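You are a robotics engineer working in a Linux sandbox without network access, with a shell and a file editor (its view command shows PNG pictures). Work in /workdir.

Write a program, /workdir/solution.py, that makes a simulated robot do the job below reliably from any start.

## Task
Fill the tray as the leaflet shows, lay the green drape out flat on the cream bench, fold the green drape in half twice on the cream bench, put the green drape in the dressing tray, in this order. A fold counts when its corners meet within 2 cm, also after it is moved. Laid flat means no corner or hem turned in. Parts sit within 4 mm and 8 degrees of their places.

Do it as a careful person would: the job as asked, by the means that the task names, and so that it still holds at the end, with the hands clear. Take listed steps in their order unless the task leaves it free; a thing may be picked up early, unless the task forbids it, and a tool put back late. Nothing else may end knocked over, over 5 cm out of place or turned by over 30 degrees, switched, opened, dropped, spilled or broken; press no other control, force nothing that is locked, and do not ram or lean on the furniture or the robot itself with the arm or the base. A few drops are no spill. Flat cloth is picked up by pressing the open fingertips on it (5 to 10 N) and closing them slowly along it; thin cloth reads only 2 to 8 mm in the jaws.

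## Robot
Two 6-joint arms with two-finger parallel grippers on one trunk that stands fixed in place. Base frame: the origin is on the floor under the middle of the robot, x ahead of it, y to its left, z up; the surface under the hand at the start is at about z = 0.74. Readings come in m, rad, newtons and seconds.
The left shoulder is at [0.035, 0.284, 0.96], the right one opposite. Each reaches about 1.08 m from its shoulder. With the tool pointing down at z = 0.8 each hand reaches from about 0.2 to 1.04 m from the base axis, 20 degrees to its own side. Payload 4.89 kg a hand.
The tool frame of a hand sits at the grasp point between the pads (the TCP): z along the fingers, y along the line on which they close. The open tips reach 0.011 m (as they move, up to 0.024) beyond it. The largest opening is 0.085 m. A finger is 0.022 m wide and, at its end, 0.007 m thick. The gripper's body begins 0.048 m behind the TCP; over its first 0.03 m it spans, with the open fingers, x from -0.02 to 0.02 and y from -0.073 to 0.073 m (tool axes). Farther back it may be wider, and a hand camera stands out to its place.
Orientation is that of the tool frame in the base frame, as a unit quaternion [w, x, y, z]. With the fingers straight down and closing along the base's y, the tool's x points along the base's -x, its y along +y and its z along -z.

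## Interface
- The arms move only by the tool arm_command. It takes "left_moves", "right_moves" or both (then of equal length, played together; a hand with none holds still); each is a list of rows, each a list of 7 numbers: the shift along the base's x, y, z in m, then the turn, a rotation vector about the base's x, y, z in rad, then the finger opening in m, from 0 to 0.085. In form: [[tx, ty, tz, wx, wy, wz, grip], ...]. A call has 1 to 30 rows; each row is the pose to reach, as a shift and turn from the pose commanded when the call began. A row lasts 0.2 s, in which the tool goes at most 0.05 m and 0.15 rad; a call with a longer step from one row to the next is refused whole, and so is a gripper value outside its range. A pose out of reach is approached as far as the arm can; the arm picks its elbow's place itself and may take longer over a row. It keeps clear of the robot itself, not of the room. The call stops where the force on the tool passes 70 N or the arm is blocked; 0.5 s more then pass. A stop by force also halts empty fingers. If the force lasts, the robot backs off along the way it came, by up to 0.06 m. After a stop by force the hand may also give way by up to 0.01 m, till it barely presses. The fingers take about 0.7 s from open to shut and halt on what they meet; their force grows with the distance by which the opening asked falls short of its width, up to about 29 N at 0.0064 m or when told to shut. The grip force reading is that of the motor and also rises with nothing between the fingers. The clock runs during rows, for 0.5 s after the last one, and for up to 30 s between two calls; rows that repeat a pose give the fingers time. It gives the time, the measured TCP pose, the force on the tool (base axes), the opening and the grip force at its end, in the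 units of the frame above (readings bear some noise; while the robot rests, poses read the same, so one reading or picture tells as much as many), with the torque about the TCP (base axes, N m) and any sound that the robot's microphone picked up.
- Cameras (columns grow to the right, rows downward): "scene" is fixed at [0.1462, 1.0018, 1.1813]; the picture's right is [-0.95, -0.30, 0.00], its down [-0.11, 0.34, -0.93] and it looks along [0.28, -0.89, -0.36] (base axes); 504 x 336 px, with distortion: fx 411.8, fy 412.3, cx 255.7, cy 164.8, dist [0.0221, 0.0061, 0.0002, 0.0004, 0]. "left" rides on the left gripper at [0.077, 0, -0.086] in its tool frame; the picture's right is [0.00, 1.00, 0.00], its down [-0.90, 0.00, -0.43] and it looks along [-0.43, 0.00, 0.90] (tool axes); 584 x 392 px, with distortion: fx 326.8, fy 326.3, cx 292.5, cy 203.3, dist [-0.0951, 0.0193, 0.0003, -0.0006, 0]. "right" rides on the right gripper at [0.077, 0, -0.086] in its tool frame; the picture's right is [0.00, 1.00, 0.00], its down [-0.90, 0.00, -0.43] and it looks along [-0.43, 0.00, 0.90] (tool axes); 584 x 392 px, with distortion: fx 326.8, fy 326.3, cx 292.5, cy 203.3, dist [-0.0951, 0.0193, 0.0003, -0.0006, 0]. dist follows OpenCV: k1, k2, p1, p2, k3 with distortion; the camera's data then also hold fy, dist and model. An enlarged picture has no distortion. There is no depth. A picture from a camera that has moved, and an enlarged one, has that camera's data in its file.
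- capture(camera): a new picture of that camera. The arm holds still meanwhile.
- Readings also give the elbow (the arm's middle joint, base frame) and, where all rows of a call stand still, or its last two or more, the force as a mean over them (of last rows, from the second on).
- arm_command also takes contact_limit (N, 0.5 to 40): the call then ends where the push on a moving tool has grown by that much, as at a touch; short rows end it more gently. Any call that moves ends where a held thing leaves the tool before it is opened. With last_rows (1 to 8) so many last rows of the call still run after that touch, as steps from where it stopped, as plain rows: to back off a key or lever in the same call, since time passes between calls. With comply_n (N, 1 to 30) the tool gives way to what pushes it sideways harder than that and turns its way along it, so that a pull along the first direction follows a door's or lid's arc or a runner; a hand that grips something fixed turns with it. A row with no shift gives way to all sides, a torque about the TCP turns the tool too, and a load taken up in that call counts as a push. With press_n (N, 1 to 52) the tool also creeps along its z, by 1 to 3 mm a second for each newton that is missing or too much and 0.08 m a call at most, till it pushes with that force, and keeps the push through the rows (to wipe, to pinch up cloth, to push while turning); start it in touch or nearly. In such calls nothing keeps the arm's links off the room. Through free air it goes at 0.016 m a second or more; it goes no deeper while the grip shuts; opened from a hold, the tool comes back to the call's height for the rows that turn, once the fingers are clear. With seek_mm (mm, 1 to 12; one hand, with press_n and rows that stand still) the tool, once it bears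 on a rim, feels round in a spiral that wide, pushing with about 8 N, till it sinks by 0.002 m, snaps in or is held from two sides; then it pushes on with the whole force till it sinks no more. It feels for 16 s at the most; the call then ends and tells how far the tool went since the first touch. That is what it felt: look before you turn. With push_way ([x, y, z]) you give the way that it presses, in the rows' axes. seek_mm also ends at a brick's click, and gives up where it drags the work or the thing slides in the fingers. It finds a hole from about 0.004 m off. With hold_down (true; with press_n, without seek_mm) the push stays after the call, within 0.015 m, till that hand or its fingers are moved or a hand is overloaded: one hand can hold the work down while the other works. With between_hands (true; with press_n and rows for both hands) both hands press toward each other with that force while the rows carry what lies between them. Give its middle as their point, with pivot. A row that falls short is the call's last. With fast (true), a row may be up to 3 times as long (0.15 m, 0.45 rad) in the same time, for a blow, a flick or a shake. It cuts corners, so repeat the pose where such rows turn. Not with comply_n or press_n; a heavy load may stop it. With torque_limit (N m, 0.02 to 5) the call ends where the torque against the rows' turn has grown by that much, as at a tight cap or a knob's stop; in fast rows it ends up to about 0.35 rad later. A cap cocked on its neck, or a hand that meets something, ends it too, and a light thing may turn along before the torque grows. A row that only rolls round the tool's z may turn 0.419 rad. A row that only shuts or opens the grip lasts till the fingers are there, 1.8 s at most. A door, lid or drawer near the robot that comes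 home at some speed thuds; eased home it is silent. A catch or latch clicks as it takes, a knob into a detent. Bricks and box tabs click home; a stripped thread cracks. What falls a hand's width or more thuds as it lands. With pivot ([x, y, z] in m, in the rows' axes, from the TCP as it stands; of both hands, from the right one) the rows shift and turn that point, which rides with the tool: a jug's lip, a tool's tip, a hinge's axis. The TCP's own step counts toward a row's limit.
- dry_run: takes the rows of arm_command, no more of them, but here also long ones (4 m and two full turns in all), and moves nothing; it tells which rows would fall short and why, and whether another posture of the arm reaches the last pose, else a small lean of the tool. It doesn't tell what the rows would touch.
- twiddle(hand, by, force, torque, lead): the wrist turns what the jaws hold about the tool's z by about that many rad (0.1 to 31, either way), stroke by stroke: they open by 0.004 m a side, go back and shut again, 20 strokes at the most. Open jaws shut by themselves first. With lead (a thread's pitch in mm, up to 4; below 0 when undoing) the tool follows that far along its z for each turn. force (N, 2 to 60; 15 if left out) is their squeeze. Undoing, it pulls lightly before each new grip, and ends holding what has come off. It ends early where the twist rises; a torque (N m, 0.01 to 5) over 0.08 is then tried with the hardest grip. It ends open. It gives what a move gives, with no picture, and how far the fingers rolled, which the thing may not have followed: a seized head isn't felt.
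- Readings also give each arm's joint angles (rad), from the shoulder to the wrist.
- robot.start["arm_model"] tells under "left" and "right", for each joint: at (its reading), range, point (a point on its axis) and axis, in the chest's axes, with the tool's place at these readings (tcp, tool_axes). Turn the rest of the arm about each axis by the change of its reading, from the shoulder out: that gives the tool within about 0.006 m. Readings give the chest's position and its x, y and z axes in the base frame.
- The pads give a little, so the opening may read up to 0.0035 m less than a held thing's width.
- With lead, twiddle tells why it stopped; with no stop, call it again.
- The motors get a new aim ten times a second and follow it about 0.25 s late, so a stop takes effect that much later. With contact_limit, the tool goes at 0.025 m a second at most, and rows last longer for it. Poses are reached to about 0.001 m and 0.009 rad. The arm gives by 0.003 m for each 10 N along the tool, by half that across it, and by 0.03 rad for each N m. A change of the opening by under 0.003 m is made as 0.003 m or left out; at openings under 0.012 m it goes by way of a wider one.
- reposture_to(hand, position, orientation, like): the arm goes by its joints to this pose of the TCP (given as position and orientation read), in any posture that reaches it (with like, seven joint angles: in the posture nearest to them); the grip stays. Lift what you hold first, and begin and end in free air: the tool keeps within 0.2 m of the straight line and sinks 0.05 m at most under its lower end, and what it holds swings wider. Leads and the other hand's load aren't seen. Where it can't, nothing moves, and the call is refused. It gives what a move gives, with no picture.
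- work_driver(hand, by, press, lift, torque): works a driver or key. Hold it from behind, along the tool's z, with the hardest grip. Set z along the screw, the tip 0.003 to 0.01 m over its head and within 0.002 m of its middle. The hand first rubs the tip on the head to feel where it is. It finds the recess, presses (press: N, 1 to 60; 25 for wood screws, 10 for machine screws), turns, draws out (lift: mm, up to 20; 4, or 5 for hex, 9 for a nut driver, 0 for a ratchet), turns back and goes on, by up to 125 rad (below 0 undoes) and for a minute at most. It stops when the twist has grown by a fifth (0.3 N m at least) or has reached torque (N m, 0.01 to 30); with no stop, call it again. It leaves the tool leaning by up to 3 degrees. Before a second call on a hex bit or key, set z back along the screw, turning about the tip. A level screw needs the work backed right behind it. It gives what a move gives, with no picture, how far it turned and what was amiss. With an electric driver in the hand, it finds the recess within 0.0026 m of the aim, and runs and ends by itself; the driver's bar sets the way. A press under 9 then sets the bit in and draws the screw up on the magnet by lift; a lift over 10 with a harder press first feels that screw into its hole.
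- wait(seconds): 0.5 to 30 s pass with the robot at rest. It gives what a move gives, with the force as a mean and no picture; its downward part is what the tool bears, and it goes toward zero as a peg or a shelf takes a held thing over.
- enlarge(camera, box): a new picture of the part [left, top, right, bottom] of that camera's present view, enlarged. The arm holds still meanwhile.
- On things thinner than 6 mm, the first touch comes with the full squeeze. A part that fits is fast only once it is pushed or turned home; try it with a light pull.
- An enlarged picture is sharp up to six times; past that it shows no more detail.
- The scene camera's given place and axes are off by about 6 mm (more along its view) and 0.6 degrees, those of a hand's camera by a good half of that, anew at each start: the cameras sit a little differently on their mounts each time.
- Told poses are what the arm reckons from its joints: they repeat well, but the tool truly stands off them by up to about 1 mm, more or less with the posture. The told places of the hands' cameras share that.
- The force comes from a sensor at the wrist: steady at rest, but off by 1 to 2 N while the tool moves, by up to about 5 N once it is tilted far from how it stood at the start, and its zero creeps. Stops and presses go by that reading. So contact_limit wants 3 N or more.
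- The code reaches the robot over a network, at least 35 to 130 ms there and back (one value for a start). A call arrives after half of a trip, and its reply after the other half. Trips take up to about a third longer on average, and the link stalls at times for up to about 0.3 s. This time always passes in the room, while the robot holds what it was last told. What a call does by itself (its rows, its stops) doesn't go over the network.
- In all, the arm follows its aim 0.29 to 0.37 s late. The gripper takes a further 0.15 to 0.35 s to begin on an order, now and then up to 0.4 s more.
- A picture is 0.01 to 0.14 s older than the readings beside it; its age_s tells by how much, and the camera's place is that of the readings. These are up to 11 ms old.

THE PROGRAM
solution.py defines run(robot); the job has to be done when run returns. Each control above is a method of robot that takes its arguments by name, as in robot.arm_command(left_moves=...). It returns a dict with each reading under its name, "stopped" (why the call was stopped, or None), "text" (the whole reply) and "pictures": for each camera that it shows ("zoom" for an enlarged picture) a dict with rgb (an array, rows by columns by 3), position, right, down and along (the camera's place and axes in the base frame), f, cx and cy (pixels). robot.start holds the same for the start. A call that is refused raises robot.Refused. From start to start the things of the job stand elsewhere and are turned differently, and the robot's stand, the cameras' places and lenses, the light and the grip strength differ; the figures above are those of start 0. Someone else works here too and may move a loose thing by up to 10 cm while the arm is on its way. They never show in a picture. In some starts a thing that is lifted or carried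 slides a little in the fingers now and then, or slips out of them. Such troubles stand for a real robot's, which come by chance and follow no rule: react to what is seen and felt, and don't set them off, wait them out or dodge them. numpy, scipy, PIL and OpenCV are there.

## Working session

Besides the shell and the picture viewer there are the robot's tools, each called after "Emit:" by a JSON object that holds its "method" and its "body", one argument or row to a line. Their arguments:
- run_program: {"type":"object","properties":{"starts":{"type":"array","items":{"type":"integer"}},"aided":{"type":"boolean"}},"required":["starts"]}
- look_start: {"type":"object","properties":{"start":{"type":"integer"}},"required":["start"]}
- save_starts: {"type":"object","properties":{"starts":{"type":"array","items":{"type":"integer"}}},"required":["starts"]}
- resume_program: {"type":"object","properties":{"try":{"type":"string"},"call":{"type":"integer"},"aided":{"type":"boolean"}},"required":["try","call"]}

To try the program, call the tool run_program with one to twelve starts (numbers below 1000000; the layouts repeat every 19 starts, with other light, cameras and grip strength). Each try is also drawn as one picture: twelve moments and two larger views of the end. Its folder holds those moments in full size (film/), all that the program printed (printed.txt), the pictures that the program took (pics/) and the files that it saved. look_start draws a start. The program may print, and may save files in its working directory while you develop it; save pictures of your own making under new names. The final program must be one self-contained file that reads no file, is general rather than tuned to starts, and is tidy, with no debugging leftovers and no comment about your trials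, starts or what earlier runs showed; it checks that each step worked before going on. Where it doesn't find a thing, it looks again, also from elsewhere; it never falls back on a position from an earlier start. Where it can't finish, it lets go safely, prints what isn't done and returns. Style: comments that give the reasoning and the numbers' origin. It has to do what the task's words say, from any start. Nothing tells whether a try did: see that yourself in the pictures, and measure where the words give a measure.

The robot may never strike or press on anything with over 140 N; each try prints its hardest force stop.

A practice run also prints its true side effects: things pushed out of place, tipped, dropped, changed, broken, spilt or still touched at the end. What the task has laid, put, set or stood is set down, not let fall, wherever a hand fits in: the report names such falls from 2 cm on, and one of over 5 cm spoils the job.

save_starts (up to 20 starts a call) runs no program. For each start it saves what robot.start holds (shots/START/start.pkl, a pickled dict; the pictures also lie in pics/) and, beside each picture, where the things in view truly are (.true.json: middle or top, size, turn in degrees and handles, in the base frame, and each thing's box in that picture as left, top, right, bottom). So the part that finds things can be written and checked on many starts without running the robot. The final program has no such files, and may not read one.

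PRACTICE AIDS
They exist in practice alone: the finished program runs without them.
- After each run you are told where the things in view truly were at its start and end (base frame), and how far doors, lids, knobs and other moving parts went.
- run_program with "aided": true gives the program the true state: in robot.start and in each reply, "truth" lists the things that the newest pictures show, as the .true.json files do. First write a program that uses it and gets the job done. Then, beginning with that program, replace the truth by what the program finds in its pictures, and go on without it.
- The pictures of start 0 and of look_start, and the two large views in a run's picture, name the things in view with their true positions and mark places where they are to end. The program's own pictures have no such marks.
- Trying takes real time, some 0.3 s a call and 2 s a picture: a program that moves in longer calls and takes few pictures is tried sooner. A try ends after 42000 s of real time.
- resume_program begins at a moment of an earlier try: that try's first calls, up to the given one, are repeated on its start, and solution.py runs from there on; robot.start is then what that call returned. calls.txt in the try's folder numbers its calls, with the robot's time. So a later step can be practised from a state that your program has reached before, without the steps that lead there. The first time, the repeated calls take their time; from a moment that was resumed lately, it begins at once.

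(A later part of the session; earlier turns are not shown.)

View /workdir/out/a.png

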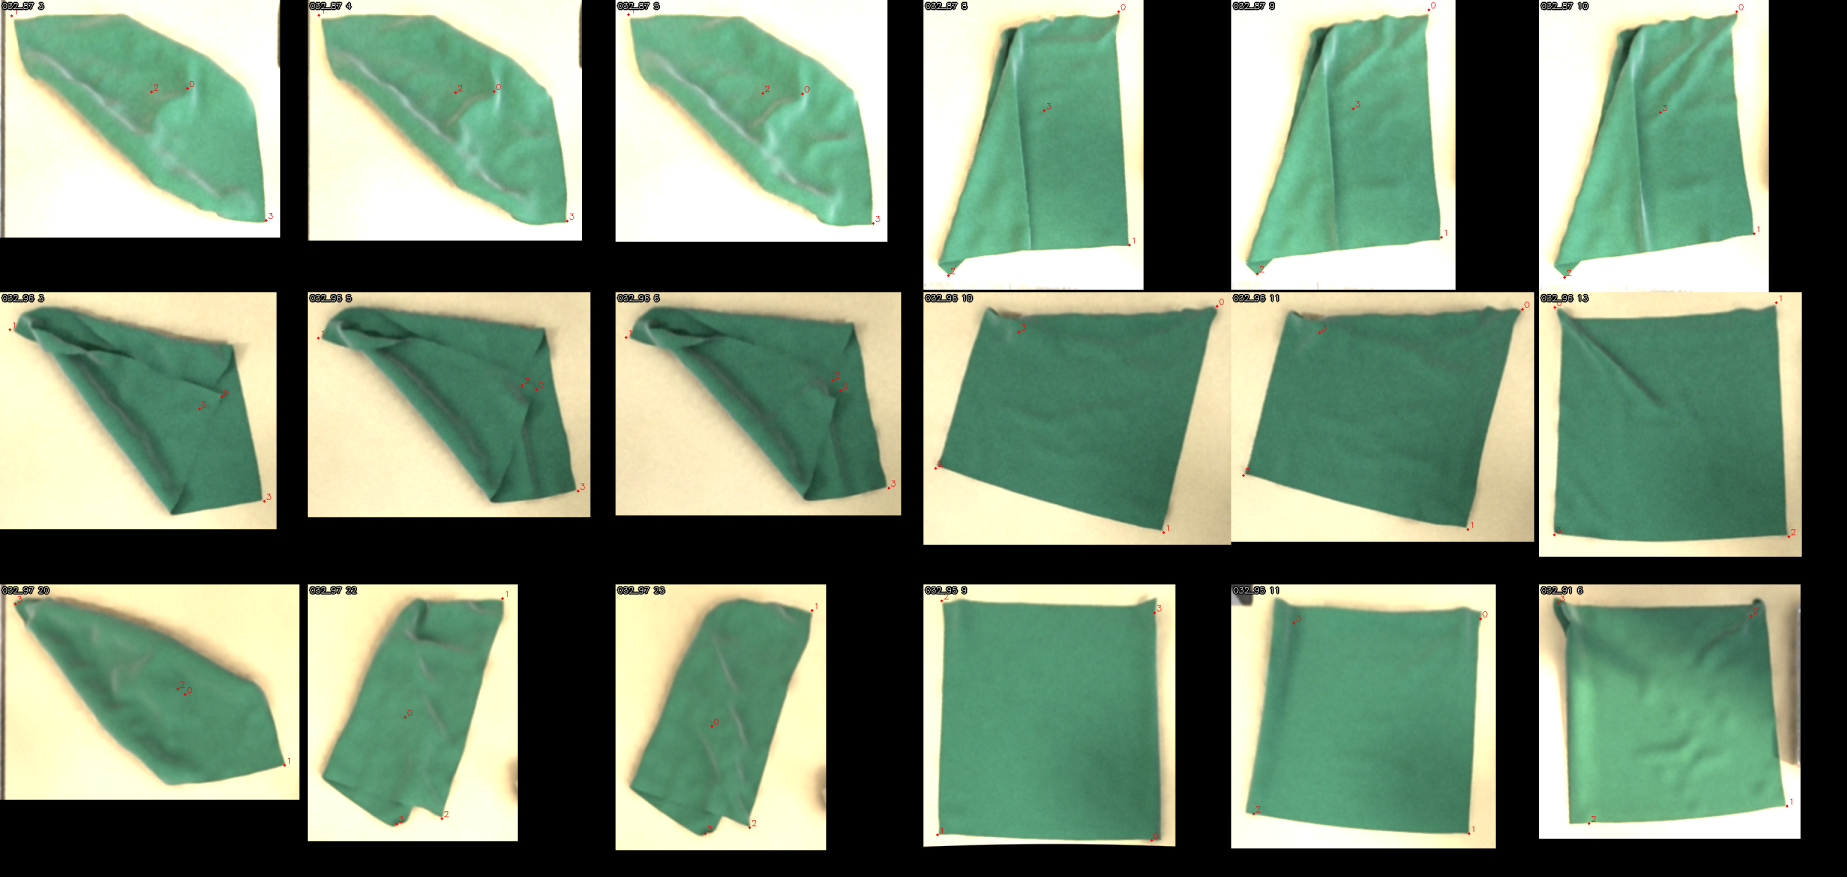

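```bash
cd /workdir && wc -l src/*.py && cat src/10_core.py
```

```text
  396 src/10_core.py
   93 src/20_parts.py
  167 src/30_fill.py
  155 src/40_outline.py
  451 src/50_drape.py
   23 src/90_run.py
 1285 total
"""Fill the dressing tray, spread the green drape, fold it twice and put it in the tray.

Everything is found with the two hand cameras; the scene camera stands too far off.
Lengths are in metres, angles in degrees, places in the robot's base frame.
"""
import re
from collections import namedtuple

import cv2
import numpy as np
from scipy.ndimage import gaussian_filter1d, maximum_filter1d
from scipy.optimize import least_squares
from scipy.spatial.transform import Rotation

HANDS = ('left', 'right')
BENCH = 0.74                # height of the bench top
OPEN = 0.085                # widest opening of the fingers
TIP = 0.023                 # the nearly shut fingertips reach this far beyond the TCP
HALF_FINGER = 0.011
CAMERA = np.array([0.077, 0, -0.086])       # a hand camera's place in the tool frame


class Snag(Exception):
    """A step did not go as planned: look again and try anew."""


class GiveUp(Exception):
    """The job cannot be finished."""


# ---------------------------------------------------------------- geometry

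def unit(v):
    return np.asarray(v, float) / np.linalg.norm(v)


def heading(v):
    return np.degrees(np.arctan2(v[1], v[0]))


def toward(angle):
    return np.array([np.cos(np.radians(angle)), np.sin(np.radians(angle))])


def turned(v, angle):
    c, s = toward(angle)
    return np.asarray(v, float) @ np.array([[c, s], [-s, c]])


def distance(a, b):
    return np.linalg.norm(np.subtract(a, b), axis=-1)


def wrapped(angle):
    return (angle + 180) % 360 - 180


def off_segment(points, a, b):
    """How far points lie from the stretch between a and b."""
    along = np.clip((points - a) @ (b - a) / max((b - a) @ (b - a), 1e-9), 0, 1)
    return distance(points, a + np.multiply.outer(along, b - a))


# A pose is [x, y, z, yaw, tilt x, tilt y, opening]. At yaw 0 the fingers close along y and
# the camera is on the robot's side; the tilt is the way in which the fingertips lean.
# Blending these numbers never turns the wrist the long way round, past its stop.
YAW, TILT, GRIP = 3, slice(4, 6), 6
FINGERS_DOWN = Rotation.from_quat([0, 1, 0, 0])


def pose(xy, z, yaw=0, tilt=(0, 0), grip=0):
    return np.array([xy[0], xy[1], z, yaw, tilt[0], tilt[1], grip], float)


def changed(p, xy=None, z=None, rise=0, grip=None):
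    return pose(p[:2] if xy is None else xy, (p[2] if z is None else z) + rise, p[YAW], p[TILT],
                p[GRIP] if grip is None else grip)


def attitude(p):
    lean = Rotation.from_rotvec(np.radians([p[5], -p[4], 0]))
    return lean * Rotation.from_euler('z', p[YAW], degrees=True) * FINGERS_DOWN


# From the arm model: each arm's first axis, 0.242 from the TCP back to the wrist, and the
# wrist's two offsets. Upper arm and forearm span 0.817; 0.80 keeps the elbow a little bent.
ARM_BASE = {'left': np.array([0.06, 0.42, 0.96]), 'right': np.array([0.06, -0.42, 0.96])}


def reachable(hand, p, spare=0):
    fingers = attitude(p).apply([0, 0, 1])
    wrist = p[:3] - 0.242 * fingers - ARM_BASE[hand]
    aside = np.degrees(np.arcsin(min(1, 0.134 / np.hypot(*wrist[:2]))))
    normal = np.append(toward(heading(wrist) + 90 + (aside if hand == 'left' else -aside)), 0)
    span = wrist + 0.1 * unit(np.cross(normal, fingers))
    return np.linalg.norm(span - normal * (span @ normal)) < 0.80 - spare


def leaned(hand, p):
    """The pose, with the fingers leaning outward as far as the reach demands."""
    outward = unit(p[:2] - ARM_BASE[hand][:2])
    for lean in range(0, 71, 2):
        q = pose(p, p[2], p[YAW], p[TILT] + lean * outward, p[GRIP])
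        if reachable(hand, q):
            return q
    raise Snag(f'{np.round(p[:3], 2)} is out of reach of the {hand} hand')


def fingertips(p):
    """Where the fingertips meet a level top: from 10 degrees of pitch on, with one edge only."""
    axes = attitude(p)
    edge = np.clip(-axes.apply([1, 0, 0])[2] / np.sin(np.radians(10)), -1, 1)
    return p[:3] + axes.apply([edge * HALF_FINGER, 0, TIP])


def by_tips(p):
    """The pose that has its fingertips where p has its TCP."""
    q = p.copy()
    q[:3] += p[:3] - fingertips(p)
    return q


def tilted_about(p, tilt, point):
    """The pose with that much more tilt, turned about a point given in the tool frame."""
    q = p.copy()
    q[TILT] += tilt
    q[:3] += attitude(p).apply(point) - attitude(q).apply(point)
    return q


def at_tips(p):
    """The pose with the middle of its fingertips, at the height of their lowest edge, for the TCP."""
    return changed(p, p[:3] + attitude(p).apply([0, 0, TIP]), fingertips(p)[2])


def tips_at(hand, p):
    """The reverse, leaning as far as the reach demands, and with the wrist clear of the trunk."""
    p = p.copy()
    p[4] = min(p[4], np.degrees((p[0] - 0.335) / 0.265))
    p[TILT] = leaned(hand, 2 * p - at_tips(p))[TILT]
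    return 2 * p - at_tips(p)


# ---------------------------------------------------------------- the arms

class Arms:
    """Moves the hands through absolute poses and keeps the latest readings."""

    def __init__(self, robot):
        self.robot = robot
        self.state = robot.start
        self.aim = {hand: self.measured(hand) for hand in HANDS}

    def width(self, hand):
        return self.state[hand + '_grip_width']

    def load(self, hand):
        return np.array([self.state[hand + '_ft_force'], self.state[hand + '_ft_torque']])

    def measured(self, hand):
        w, *vector = self.state[hand + '_orientation']
        axes = Rotation.from_quat([*vector, w])
        fingers = axes.apply([0, 0, 1])
        tilt = np.degrees(np.arccos(np.clip(-fingers[2], -1, 1))) * toward(heading(fingers))
        upright = (attitude(pose((0, 0), 0, 0, tilt)) * FINGERS_DOWN.inv()).inv() * axes
        place = self.state[hand + '_position']
        return pose(place, place[2], heading(upright.apply([-1, 0, 0])), tilt,
                    min(OPEN, self.width(hand)))

    def _rows(self, paths, step, turn=0.14):
        """Cut the legs of the paths, which run in step, into rows that the robot accepts."""
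        legs = np.array([[self.aim[h]] + [leaned(h, p) for p in paths[h]] for h in paths])
        rows = []
        for a, b in zip(legs.swapaxes(0, 1), legs.swapaxes(0, 1)[1:]):
            swing = np.radians(np.linalg.norm((b - a)[:, YAW:GRIP], axis=1).max())
            count = max(distance(a[:, :3], b[:, :3]).max() / step, swing / turn, 1)
            rows += list(np.linspace(a, b, int(np.ceil(count - 1e-6)) + 1)[1:])
        return np.array(rows)

    def _relative(self, hands, rows):
        moves = {}
        for i, hand in enumerate(hands):
            now = self.aim[hand]
            moves[hand + '_moves'] = [
                [*(p[:3] - now[:3]).tolist(),
                 *(attitude(p) * attitude(now).inv()).as_rotvec().tolist(),
                 float(np.clip(p[GRIP], 0, OPEN))] for p in rows[:, i]]
        return moves

    def can(self, paths):
        """Whether the arms can follow these paths without meeting a stop or each other."""
        try:
            rows = self._rows(paths, step=0.3, turn=0.8)
            return 'short' not in self.robot.dry_run(**self._relative(paths, rows))['text']
        except (Snag, self.robot.Refused):
            return False

    def move(self, paths, step=0.045, hold=None, **options):
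        """Follow the paths, `step` a row. True if a touch (contact_limit) ended the move.

        `hold` is the least opening that still means that the load is in the fingers."""
        rows = self._rows(paths, step)
        while len(rows):
            part, rows = rows[:30], rows[30:]
            self.state = self.robot.arm_command(**self._relative(paths, part), **options)
            stop = self.state['stopped']
            short = re.search(r'out of reach.*?row (\d+)', self.state['text'])
            for i, hand in enumerate(paths):
                self.aim[hand] = part[int(short[1]) - 1 if short else -1, i].copy()
                if not short:
                    self._settle(hand, bool(stop) or 'press_n' in options)
            if short:
                self._step_back(paths)
                raise Snag('an arm cannot get there')
            if hold is not None and min(map(self.width, paths)) < hold:
                raise Snag('the load slipped out of the fingers')
            if stop and 'left the tool' in stop:
                # Cloth that settles in the jaws is taken for a lost load: carry on from there.
                done = int(re.search(r'row (\d+)', stop)[1])
                rest = np.concatenate([part[min(done, len(part) - 1):], rows])
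                rows = self._rows({h: rest[:, i] for i, h in enumerate(paths)}, 0.045)
            elif stop and 'as much as was asked' in stop:
                return True
            elif stop and 'seek_mm' not in options:
                raise Snag('the arm was stopped: ' + stop)
        return False

    def _settle(self, hand, interrupted):
        """After a stop or a press the robot aims at where it is, not at the last row."""
        aim, real = self.aim[hand], self.measured(hand)
        if interrupted or distance(aim[:3], real[:3]) > 0.0015:
            aim[:3] = real[:3]
        if (attitude(aim) * attitude(real).inv()).magnitude() > 0.012:
            aim[:GRIP] = real[:GRIP]

    def _step_back(self, hands):
        """Bring an aim that is out of reach back to where the hand is."""
        back = np.array([[changed(self.measured(h), grip=self.aim[h][GRIP]) for h in hands]])
        self.state = self.robot.arm_command(**self._relative(hands, back), fast=True)
        self.aim.update(zip(hands, back[0]))

    def go(self, hand, *poses, **options):
        return self.move({hand: poses}, **options)

    def rise(self, hands, height, **options):
        """Straight up to at least that height."""
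        low = [h for h in hands if self.aim[h][2] < height - 0.002]
        if low:
            self.move({h: [changed(self.aim[h], z=height)] for h in low}, **options)

    def grip(self, hands, opening, rows=1, **options):
        self.move({h: [changed(self.aim[h], grip=g)
                       for g in np.linspace(self.aim[h][GRIP], opening, rows + 1)[1:]]
                   for h in hands}, **options)


# ---------------------------------------------------------------- the cameras

class Patch:
    """A picture laid onto a level plane; its first axis runs along x, its second along y."""

    def __init__(self, picture, low, high, z, pixel):
        self.low, self.pixel = np.asarray(low, float), pixel
        axes = [np.arange(a, b, pixel) for a, b in zip(low, high)]
        self.xy = np.stack(np.meshgrid(*axes, indexing='ij'), -1)
        where = picture.pixels(self.xy, z).astype(np.float32)
        self.rgb = cv2.remap(picture.rgb, where, None, cv2.INTER_LINEAR)
        self.seen = cv2.remap(picture.clear, where, None, cv2.INTER_NEAREST) > 0
        # Red and blue against green, as logarithms: shade leaves them nearly as they are, and
        # taking away the bench's own values removes the colour cast. The 4 tames dark noise.
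        logs = np.log(self.rgb + 4)
        self.tint = logs[..., ::2] - logs[..., 1:2] - picture.eye.bench_tint

    def index(self, xy):
        return tuple(np.clip(np.int32(np.round((xy - self.low) / self.pixel)), 0,
                             np.subtract(self.seen.shape, 1)).T)

    def like(self, colour):
        """1 where the colour (tint, and its spread) is seen, falling to 0 elsewhere."""
        tint, spread = colour
        return np.exp(-np.sum(((self.tint - tint) / spread) ** 4, -1)) * self.seen

    def outlines(self, mask):
        """The borders of a mask's blobs, largest first, each running anticlockwise."""
        found, _ = cv2.findContours(mask.astype(np.uint8), cv2.RETR_EXTERNAL, cv2.CHAIN_APPROX_NONE)
        found = sorted(found, key=cv2.contourArea, reverse=True)
        return [self.low + c[:, 0, ::-1] * self.pixel for c in found]


class Picture:
    def __init__(self, eye, shot, opening):
        self.eye, self.shot = eye, shot
        self.rgb = cv2.GaussianBlur(shot['rgb'].astype(np.float32), (0, 0), 0.6)
        # Blank out the robot's own fingers, a little generously. These are the columns
        # (from the middle) and rows of one finger; its tip moves 2.65 px for each mm of opening.
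        self.clear = np.ones(self.rgb.shape[:2], np.uint8)
        inner = 1325 * opening - 8
        finger = np.array([[inner, 246], [inner + 50, 246], [inner + 125, 325], [320, 345],
                           [320, 400], [inner + 15, 400], [inner, 320]])
        for side in (-1, 1):
            cv2.fillPoly(self.clear, [np.int32(finger * [side, 1] + [shot['cx'], 0])], 0)

    def place(self, mount=None):
        """The camera's true place and axes, given its error (turn, shift) on the mount."""
        mount = self.eye.mount if mount is None else mount
        axes = np.array([self.shot[k] for k in ('right', 'down', 'along')], float)
        return (self.shot['position'] + mount[3:] @ axes,
                Rotation.from_rotvec(mount[:3]).as_matrix() @ axes)

    def pixels(self, xy, z, mount=None):
        origin, axes = self.place(mount)
        local = (xy - origin[:2]) @ axes[:, :2].T + (z - origin[2]) * axes[:, 2]
        x, y = np.clip(np.moveaxis(local[..., :2] / np.maximum(local[..., 2:], 1e-3), -1, 0), -2, 2)
        k1, k2, p1, p2, k3 = self.shot['dist']
        r2 = x * x + y * y
        radial = 1 + r2 * (k1 + r2 * (k2 + r2 * k3))
        u = x * radial + 2 * p1 * x * y + p2 * (r2 + 2 * x * x)
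        v = y * radial + 2 * p2 * x * y + p1 * (r2 + 2 * y * y)
        return np.stack([self.shot['f'] * u + self.shot['cx'],
                         self.shot['fy'] * v + self.shot['cy']], -1)

    def around(self, xy, half, z, pixel):
        return Patch(self, np.subtract(xy, half), np.add(xy, half), z, pixel)


class Eye:
    """A hand's camera, with what has been learnt of its mount and its colour cast."""

    def __init__(self, arms, hand):
        self.arms, self.hand = arms, hand
        self.mount = np.zeros(6)
        self.bench_tint = np.zeros(2)

    def look(self):
        shot = self.arms.robot.capture(camera=self.hand)['pictures'][self.hand]
        return Picture(self, shot, self.arms.width(self.hand))

    def look_from(self, xy, z, yaw=0, pitch=0):
        """Take the camera to that place, with the fingers open, and look."""
        p = pose(xy, z, yaw, pitch * toward(yaw), OPEN)
        p[:3] -= attitude(p).apply(CAMERA)
        self.arms.go(self.hand, p)
        return self.look()

    def learn_cast(self, picture):
        """The bench fills a good third of the space where it can stand, and is the yellowest there."""
        self.bench_tint = np.zeros(2)
        patch = Patch(picture, (0.56, -0.47), (1.0, 0.5), BENCH, 0.005)
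        tint = patch.tint[patch.seen]
        yellow = tint[:, 0] - tint[:, 1]
        self.bench_tint = np.median(tint[np.abs(yellow - np.percentile(yellow, 85)) < 0.08], 0)

    def learn_mount(self, sightings, pattern, z):
        """Fit the mount to a rigid pattern that was seen from several sides.

        Each sighting is (picture, indices into the pattern, where they seemed to be).
        Gives the pattern's place and turn."""
        seen = [(pic, pattern[which], pic.pixels(xy, z)) for pic, which, xy in sightings]
        # The mount is off by about 0.35 degrees and 3.5 mm; a sighting by 0.3 px.
        doubt = np.array([0.006] * 3 + [0.0035] * 3 + [1, 1, 45])
        first = np.r_[np.zeros(6), np.mean(sightings[0][2] - seen[0][1], 0), 0]

        def misfit(v):
            errors = [pic.pixels(v[6:8] + turned(points, v[8]), z, v[:6]) - at
                      for pic, points, at in seen]
            return np.r_[np.concatenate(errors).ravel() / 0.3, (v - first) / doubt]

        fit = least_squares(misfit, first, x_scale=doubt, loss='soft_l1', f_scale=2)
        self.mount = fit.x[:6]
        return fit.x[6:8], fit.x[8]


def band_pass(image, fine, coarse):
    image = image.astype(np.float32)
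    return cv2.GaussianBlur(image, (0, 0), fine) - cv2.GaussianBlur(image, (0, 0), coarse)


def match_round(picture, guess, z, radius, depth, leeway, feature, hollow=False):
    """Find an upright cylinder, or a hole, whose top is at height z, to a fraction of a mm.

    Its outline as seen from this camera is matched to the edges of feature(patch).
    Gives its centre and the step that the feature makes across the outline."""
    pixel, half = 0.0003, radius + 0.014
    origin, _ = picture.place()
    grid = picture.around(guess, half, z, pixel).xy
    discs = []
    for below in np.linspace(0, depth, 6):
        shrink = (origin[2] - z) / (origin[2] - z + below)
        discs.append(distance(grid, origin[:2] + (guess - origin[:2]) * shrink) < radius * shrink)
    # A hole shows its wall, and its floor where top and bottom overlap; a solid shows its side.
    shape = discs[0] * (0.4 + 0.6 * discs[-1]) if hollow else np.any(discs, 0)
    kernel = band_pass(shape, 2, 6)
    patch = picture.around(guess, half + leeway, z, pixel)
    score = cv2.matchTemplate(feature(patch).astype(np.float32), kernel, cv2.TM_CCORR)
    best = np.unravel_index(score.argmax(), score.shape)
    return patch.xy[best] + half, score.max() / np.sum(kernel * shape)
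```

```bash
cd /workdir && cat src/30_fill.py src/90_run.py dev/probe.py dev/skip.py dev/build.sh
```

```text
class Bench:
    """The robot at its work place: the arms, their cameras, and where bench and tray are."""

    def __init__(self, robot):
        self.arms = Arms(robot)
        self.eyes = {hand: Eye(self.arms, hand) for hand in HANDS}
        self.tray = None
        self.front = None

    def park(self, hand):
        """Out of the other hand's way and view."""
        self.arms.rise([hand], HOVER)
        place = (0.5, 0.55) if hand == 'left' else (0.5, self.tray.middle[1] - 0.12)
        self.arms.go(hand, pose(place, 1.05, grip=OPEN))

    def find_tray(self):
        self.arms.rise(['right'], HOVER)
        eye = self.eyes['right']
        for place in ((0.5, -0.33), (0.4, -0.2), (0.4, -0.5), (0.62, -0.33)):
            picture = eye.look_from(place, 1.3)
            if self.front is None:
                eye.learn_cast(picture)
            self.tray = find_insert(picture)
            if self.tray:
                return picture
        raise Snag('the tray is not to be seen')

    def learn_right_camera(self, overview):
        """The holes leave 1 mm of play, less than the camera is off: fit it to those holes."""
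        eye, sightings = self.eyes['right'], []
        pictures = [eye.look_from(self.tray.at(INSERT_MIDDLE) - 0.11 * toward(yaw), 1.016, yaw)
                    for yaw in (-80, 0, 90)]
        for picture in pictures + [overview]:
            holes = [find_hole(picture, part, self.tray.at(part.hole), 0.018) for part in PARTS]
            which = [i for i, hole in enumerate(holes) if hole is not None]
            if len(which) >= 3:
                sightings.append((picture, which, np.array([holes[i] for i in which])))
        if len(sightings) < 3:
            raise Snag('the holes of the insert are not to be seen')
        self.tray = Tray(*eye.learn_mount(sightings, HOLES, TRAY_TOP))
        for picture, which, _ in sightings:
            i = which[0]
            hole = find_hole(picture, PARTS[i], self.tray.at(HOLES[i]), 0.018)
            if hole is None or distance(hole, self.tray.at(HOLES[i])) > 0.003:
                eye.mount = np.zeros(6)
                raise Snag('the views of the tray disagree')

    def survey(self, shift=(0, 0)):
        """A picture of the tray and the strip of bench around it."""
        self.arms.rise(['right'], HOVER)
        place = self.tray.middle + [-0.2, 0.05] + shift
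        return self.eyes['right'].look_from(place, 1.28, pitch=-15)

    def get_bearings(self):
        self.park('left')
        self.learn_right_camera(self.find_tray())
        self.front = find_front(self.survey(), self.tray.middle[1])


class Filler:
    """Puts the five parts into the insert with the right hand."""

    def __init__(self, bench):
        self.bench, self.arms, self.eye = bench, bench.arms, bench.eyes['right']
        self.placed = []
        self.others = []        # (xy, top height) of what stands about, from the latest survey

    def standing(self, picture, part):
        tray, front = self.bench.tray, self.bench.front
        # The leaflet, which pictures the same parts, begins 0.43 behind the front edge.
        patch = Patch(picture, (front - 0.04, tray.middle[1] - 0.42),
                      (front + 0.42, tray.middle[1] + 0.6), BENCH + part.height, 0.0015)
        x = patch.xy[..., 0]
        return find_discs(patch, part, (tray.gap(patch.xy) > 0) & (x > front) & (x < front + 0.39))

    def locate(self, part):
        for shift in ((0, 0), (0.1, 0.15), (0.1, -0.15)):
            picture = self.bench.survey(shift)
            found = self.standing(picture, part)
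            if found:
                self.others = [(xy, BENCH + kind.height) for kind in PARTS[1:]
                               for xy in self.standing(picture, kind) if distance(xy, found[0]) > 0.02]
                self.others += [(self.bench.tray.at(p.hole), TRAY_FLOOR + p.height) for p in self.placed]
                return found[0]
        raise Snag(f'the {part.name} is not to be seen')

    def roomiest_yaw(self, xy):
        """The yaw at which the open fingers keep clear of the rim and of other parts."""
        def room(yaw):
            fingers = xy + np.outer([-0.05, 0.05], toward(yaw + 90))
            gaps = [distance(fingers, other).min() - 0.025 for other, _ in self.others]
            return min(0.025, np.abs(self.bench.tray.gap(fingers)).min(), *gaps)
        return max((0, 30, -30, 60, -60, 90), key=room)

    def pick(self, part, xy):
        hover = pose(xy, HOVER, self.roomiest_yaw(xy), grip=2 * part.radius + 0.024)
        for _ in range(3):
            self.arms.go('right', changed(hover, xy))
            seen = find_top(self.eye.look(), part, xy, 0.025)
            if seen is None:
                raise Snag(f'the {part.name} is not where it was')
            xy, error = seen, distance(seen, xy)
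            if error < 0.006:
                break
        if self.arms.go('right', changed(hover, xy, rise=-0.01), changed(hover, xy, BENCH + part.grasp),
                        step=0.02, contact_limit=8):
            raise Snag(f'something is in the way at the {part.name}')
        self.arms.grip(['right'], 0)
        if abs(self.arms.width('right') - 2 * part.radius) > 0.0035:
            self.let_go(part)
            raise Snag(f'the fingers missed the {part.name}')

    def carry(self, part, xy):
        """To that place, 2 cm over whatever is on the way and no higher, in case it slips."""
        start = self.arms.aim['right']
        tops = [top for other, top in self.others if off_segment(other, start[:2], xy) < 0.07]
        z = max(tops + [TRAY_TOP]) + 0.02 + part.grasp
        self.arms.go('right', changed(start, z=max(z, start[2])), pose(xy, z), hold=part.radius)

    def lower(self, part, xy, ground):
        """Down till it touches; gives how far its foot then is over the ground."""
        self.arms.go('right', pose(xy, ground + part.grasp - 0.004), step=0.005, contact_limit=5,
                     hold=part.radius)
        return self.arms.aim['right'][2] - part.grasp - ground

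    def let_go(self, part):
        self.arms.grip(['right'], 2 * part.radius + 0.016)
        self.arms.rise(['right'], HOVER)

    def insert(self, part):
        """Gives the hole's place, or None if the part could not be got into it."""
        hole = self.bench.tray.at(part.hole)
        # From a little beyond the hole the camera sees it past the part's foot.
        self.carry(part, hole + [0.045 if part.colour == STEEL else 0.03, 0])
        hole = find_hole(self.eye.look(), part, hole, 0.01)
        if hole is None:
            return None
        above = self.arms.aim['right']
        self.arms.go('right', changed(above, hole), pose(hole, TRAY_TOP + part.grasp + 0.015),
                     step=0.03, hold=part.radius)
        if self.lower(part, hole, TRAY_FLOOR) > 0.008:
            self.arms.go('right', *[self.arms.aim['right']] * 3, press_n=10, seek_mm=4, hold=part.radius)
            if self.arms.aim['right'][2] - part.grasp > TRAY_TOP - 0.004:
                return None
        return hole

    def seated(self, picture, part, hole):
        patch = picture.around(hole, part.top_radius, TRAY_FLOOR + part.height, 0.0005)
        top = (distance(patch.xy, hole) < part.top_radius - 0.003) & patch.seen
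        return top.any() and patch.like(part.colour)[top].mean() > 0.5

    def place(self, part):
        home = self.locate(part)
        self.pick(part, home)
        hole = self.insert(part)
        if hole is None:
            self.carry(part, home)
            self.lower(part, home, BENCH)
            self.let_go(part)
            self.bench.find_tray()
            raise Snag(f'the {part.name} did not go into its hole')
        self.let_go(part)
        if not self.seated(self.eye.look_from(hole - [0.077, 0], 1.0), part, hole):
            raise Snag(f'the {part.name} does not sit in its hole')
        self.placed.append(part)


def persist(step, tries, *args):
    for _ in range(tries):
        try:
            return step(*args)
        except Snag as snag:
            print('Trying again:', snag)
    raise GiveUp


def run(robot):
    bench = Bench(robot)
    persist(bench.get_bearings, 3)
    filler = Filler(bench)
    for part in PARTS:
        try:
            persist(filler.place, 2, part)
        except GiveUp:
            print('gave up', part.name)
    draper = Draper(bench)
    persist(draper.learn_left_camera, 3)
    draper.work()


# ================= dev probe (not part of the final program)
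import time as _time
_T0=_time.time(); _TR={}
def _truth(name): return [t for t in _TR.get('last',[]) if name in t['name']]
def _safe(f,*a,**k):
    try: f(*a,**k)
    except Exception as e: log('probe error',repr(e))
def _wrap(cls,name,after=None,before=None):
    f=getattr(cls,name)
    def g(self,*a,**k):
        if before: _safe(before,self,*a,**k)
        r=f(self,*a,**k)
        if after: _safe(after,self,r,*a,**k)
        return r
    setattr(cls,name,g)
class _Spy:
    def __init__(s,r): s._r=r; s.n=0; s.start=r.start; s.Refused=r.Refused; _TR['last']=r.start.get('truth',[]); _TR['spy']=s; s.t=0
    def __getattr__(s,k):
        f=getattr(s._r,k)
        def g(**a):
            o=f(**a); s.n+=1; s.t=o.get('time',s.t)
            if k=='capture' and 'truth' in o: _TR['last']=o['truth']
            if k=='arm_command' and o['stopped'] and 'as much as' not in o['stopped']: log('STOP',o['stopped'][:110],o['left_grip_width'],o['right_grip_width'])
            if k=='arm_command' and 'out of reach' in o['text']: log('SHORT',[l[:230] for l in o['text'].split('\n') if 'out of reach' in l])
            if k=='arm_command' and 'press_n' in a: _TR.setdefault('press',[]).append([(h[0],round(o[h+'_ft_force'][2],1),round(o[h+'_position'][2]*1000-740,1),round(o[h+'_grip_width']*1000,1)) for h in HANDS if h+'_moves' in a])
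            if k=='dry_run' and 'short' in o['text']: log('dry',o['text'][:130])
            return o
        return g
def log(*a):
    with open('log.txt','a') as f: _print('[%d %.0fs]'%(_TR['spy'].n,_TR['spy'].t),*a,file=f)
_print=print
def print(*a): log('>>',*a)
_run=run
def run(robot):
    try: _run(_Spy(robot))
    except Exception as e:
        import traceback; log(traceback.format_exc()); _print('CRASH',repr(e)[:100])
    finally: log('END t',_TR['spy'].t,'real',int(_time.time()-_T0))
mm=lambda v:np.round(np.array(v,float)*1000,1).tolist()
def _near(name,xy):
    T=_truth(name.split()[1 if 'pot' in name else 0]); return min(T,key=lambda t:distance(t['centre'][:2],xy)) if T else None
def _a(s,r): log('tray',s.tray.middle.round(4),round(s.tray.yaw,2),'front',round(s.front,3),'mount',np.degrees(s.eyes['right'].mount[:3]).round(2),mm(s.eyes['right'].mount[3:]))
_wrap(Bench,'get_bearings',_a)
def _a(s,r,part,xy):
    p=np.array(s.arms.state['right_position']); t=_near(part.name,p[:2]); log('picked',part.name,'err',t and mm(p[:2]-t['centre'][:2]),s.arms.width('right'),'yaw',s.arms.aim['right'][3].round())
_wrap(Filler,'pick',_a)
_wrap(Filler,'lower',lambda s,r,part,xy,g:log('lowered',mm(r),'off',mm(s.arms.state['right_position'][:2]-xy),'vs tray',mm(xy-s.bench.tray.at(part.hole))))
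def _a(s,r,pic,part,hole):
    t=_near(part.name,hole); log('seated',r,t and (mm(t['centre'][:2]-hole),t['centre'][2],t['tilt']))
_wrap(Filler,'seated',_a)
def _dr():
    t=_truth('green drape'); return t[0] if t else None
def _pairs(c):
    c=np.array(c); D=sorted(distance(c[i],c[j]) for i in range(4) for j in range(i)); return [int(d*1000) for d in D]
def _a(s,o):
    d=_dr(); _TR['n']=_TR.get('n',0)+1; f=s.bench.front; y=s.bench.tray.middle[1]
    im=o.patch.rgb[:,:,::-1].astype(np.uint8).copy()
    if s.stage in ('kite','open'):
        for pr in s.pairs(o)[:1]:
            for i,col in zip(pr,((0,255,255),(255,255,0))): cv2.circle(im,tuple(int(v) for v in o.patch.index(o.at(i))[::-1]),9,col,2)
    import pickle; pickle.dump(dict(rgb=o.patch.rgb.astype(np.uint8),seen=o.patch.seen,low=o.patch.low,tint=s.bench.eyes['left'].bench_tint,front=f,tray=s.bench.tray.middle,truth=d),open('top%02d.pkl'%_TR['n'],'wb'))
    im=cv2.resize(im[30:600,(0 if o.middle[1]<y+.2 else 390):][::-1,::-1][:,-730:],None,fx=.5,fy=.5,interpolation=cv2.INTER_AREA)
    y0=y-.25+(0 if o.middle[1]<y+.2 else .39)+.73
    if d:
        for k,c in enumerate(d['own_corners']):
            q=(int((y0-c[1])*500),int((f+.52-c[0])*500)); cv2.circle(im,q,1,(0,0,255),-1); cv2.putText(im,str(k),(q[0]+3,q[1]-3),0,0.4,(0,0,255))
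    cv2.imwrite('top%02d_%d.png'%(_TR['n'],_TR['spy'].n),im)
    log('VIEW',_TR['n'],s.stage,'area %.2f'%(o.area/SIDE**2),'sides',[int(v*1000) for v in o.sides()],'flaw',int(o.flaw()*1000),'shear',round(o.shear()*1000,1),d and ('open',d['lies_open'],'dist',_pairs(d['own_corners'])))
_wrap(Draper,'view',_a)
_wrap(Draper,'learn_left_camera',lambda s,r:log('left mount',np.degrees(s.bench.eyes['left'].mount[:3]).round(2),mm(s.bench.eyes['left'].mount[3:])))
def _b(s,hands,least,op):
    log('pinch',s.stage,{h:(mm(s.arms.width(h)),int(s.arms.aim[h][YAW]),s.arms.aim[h][TILT].round().tolist()) for h in hands}); log('   press',_TR.pop('press',None))
_wrap(Draper,'check_grip',None,_b)
def _b(s,hung,*a):
    if not _TR.get('aided') or hung['left'][2]>1.05: return
    [s.bench.eyes[h].look() for h in HANDS]; d=_dr(); log('hung',[mm(s.arms.width(h)) for h in HANDS],'span',mm(hung['left'][1]-hung['right'][1]),d and d['own_corners'])
_wrap(Draper,'draw_on',None,_b)
_wrap(Bench,'__init__',lambda s,r,robot:_TR.update(aided='truth' in robot.start))

_wrap(Draper,'clearance',lambda s,r,f:log('clearance',mm(r),_dr() and mm(min(c[2] for c in _dr()['own_corners'])-BENCH)))
def _a(s,r,t,*a):
    if not r: log('  not possible',{h:(None if q is None else q[:6].round(2).tolist()) for h,q in t.items()})
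_wrap(Draper,'possible',_a)


# dev entry for resumed tries: skip the filling
def _run(robot):
    bench = Bench(robot)
    bench.park('left'); bench.find_tray(); bench.front = find_front(bench.survey(), bench.tray.middle[1])
    draper = Draper(bench)
    draper.work()
#!/bin/bash
# build.sh [extra dev files]: solution.py = src/*.py + extras
cd /workdir; cat src/*.py "$@" > solution.py; python3 -c "import ast;ast.parse(open('solution.py').read())"
```

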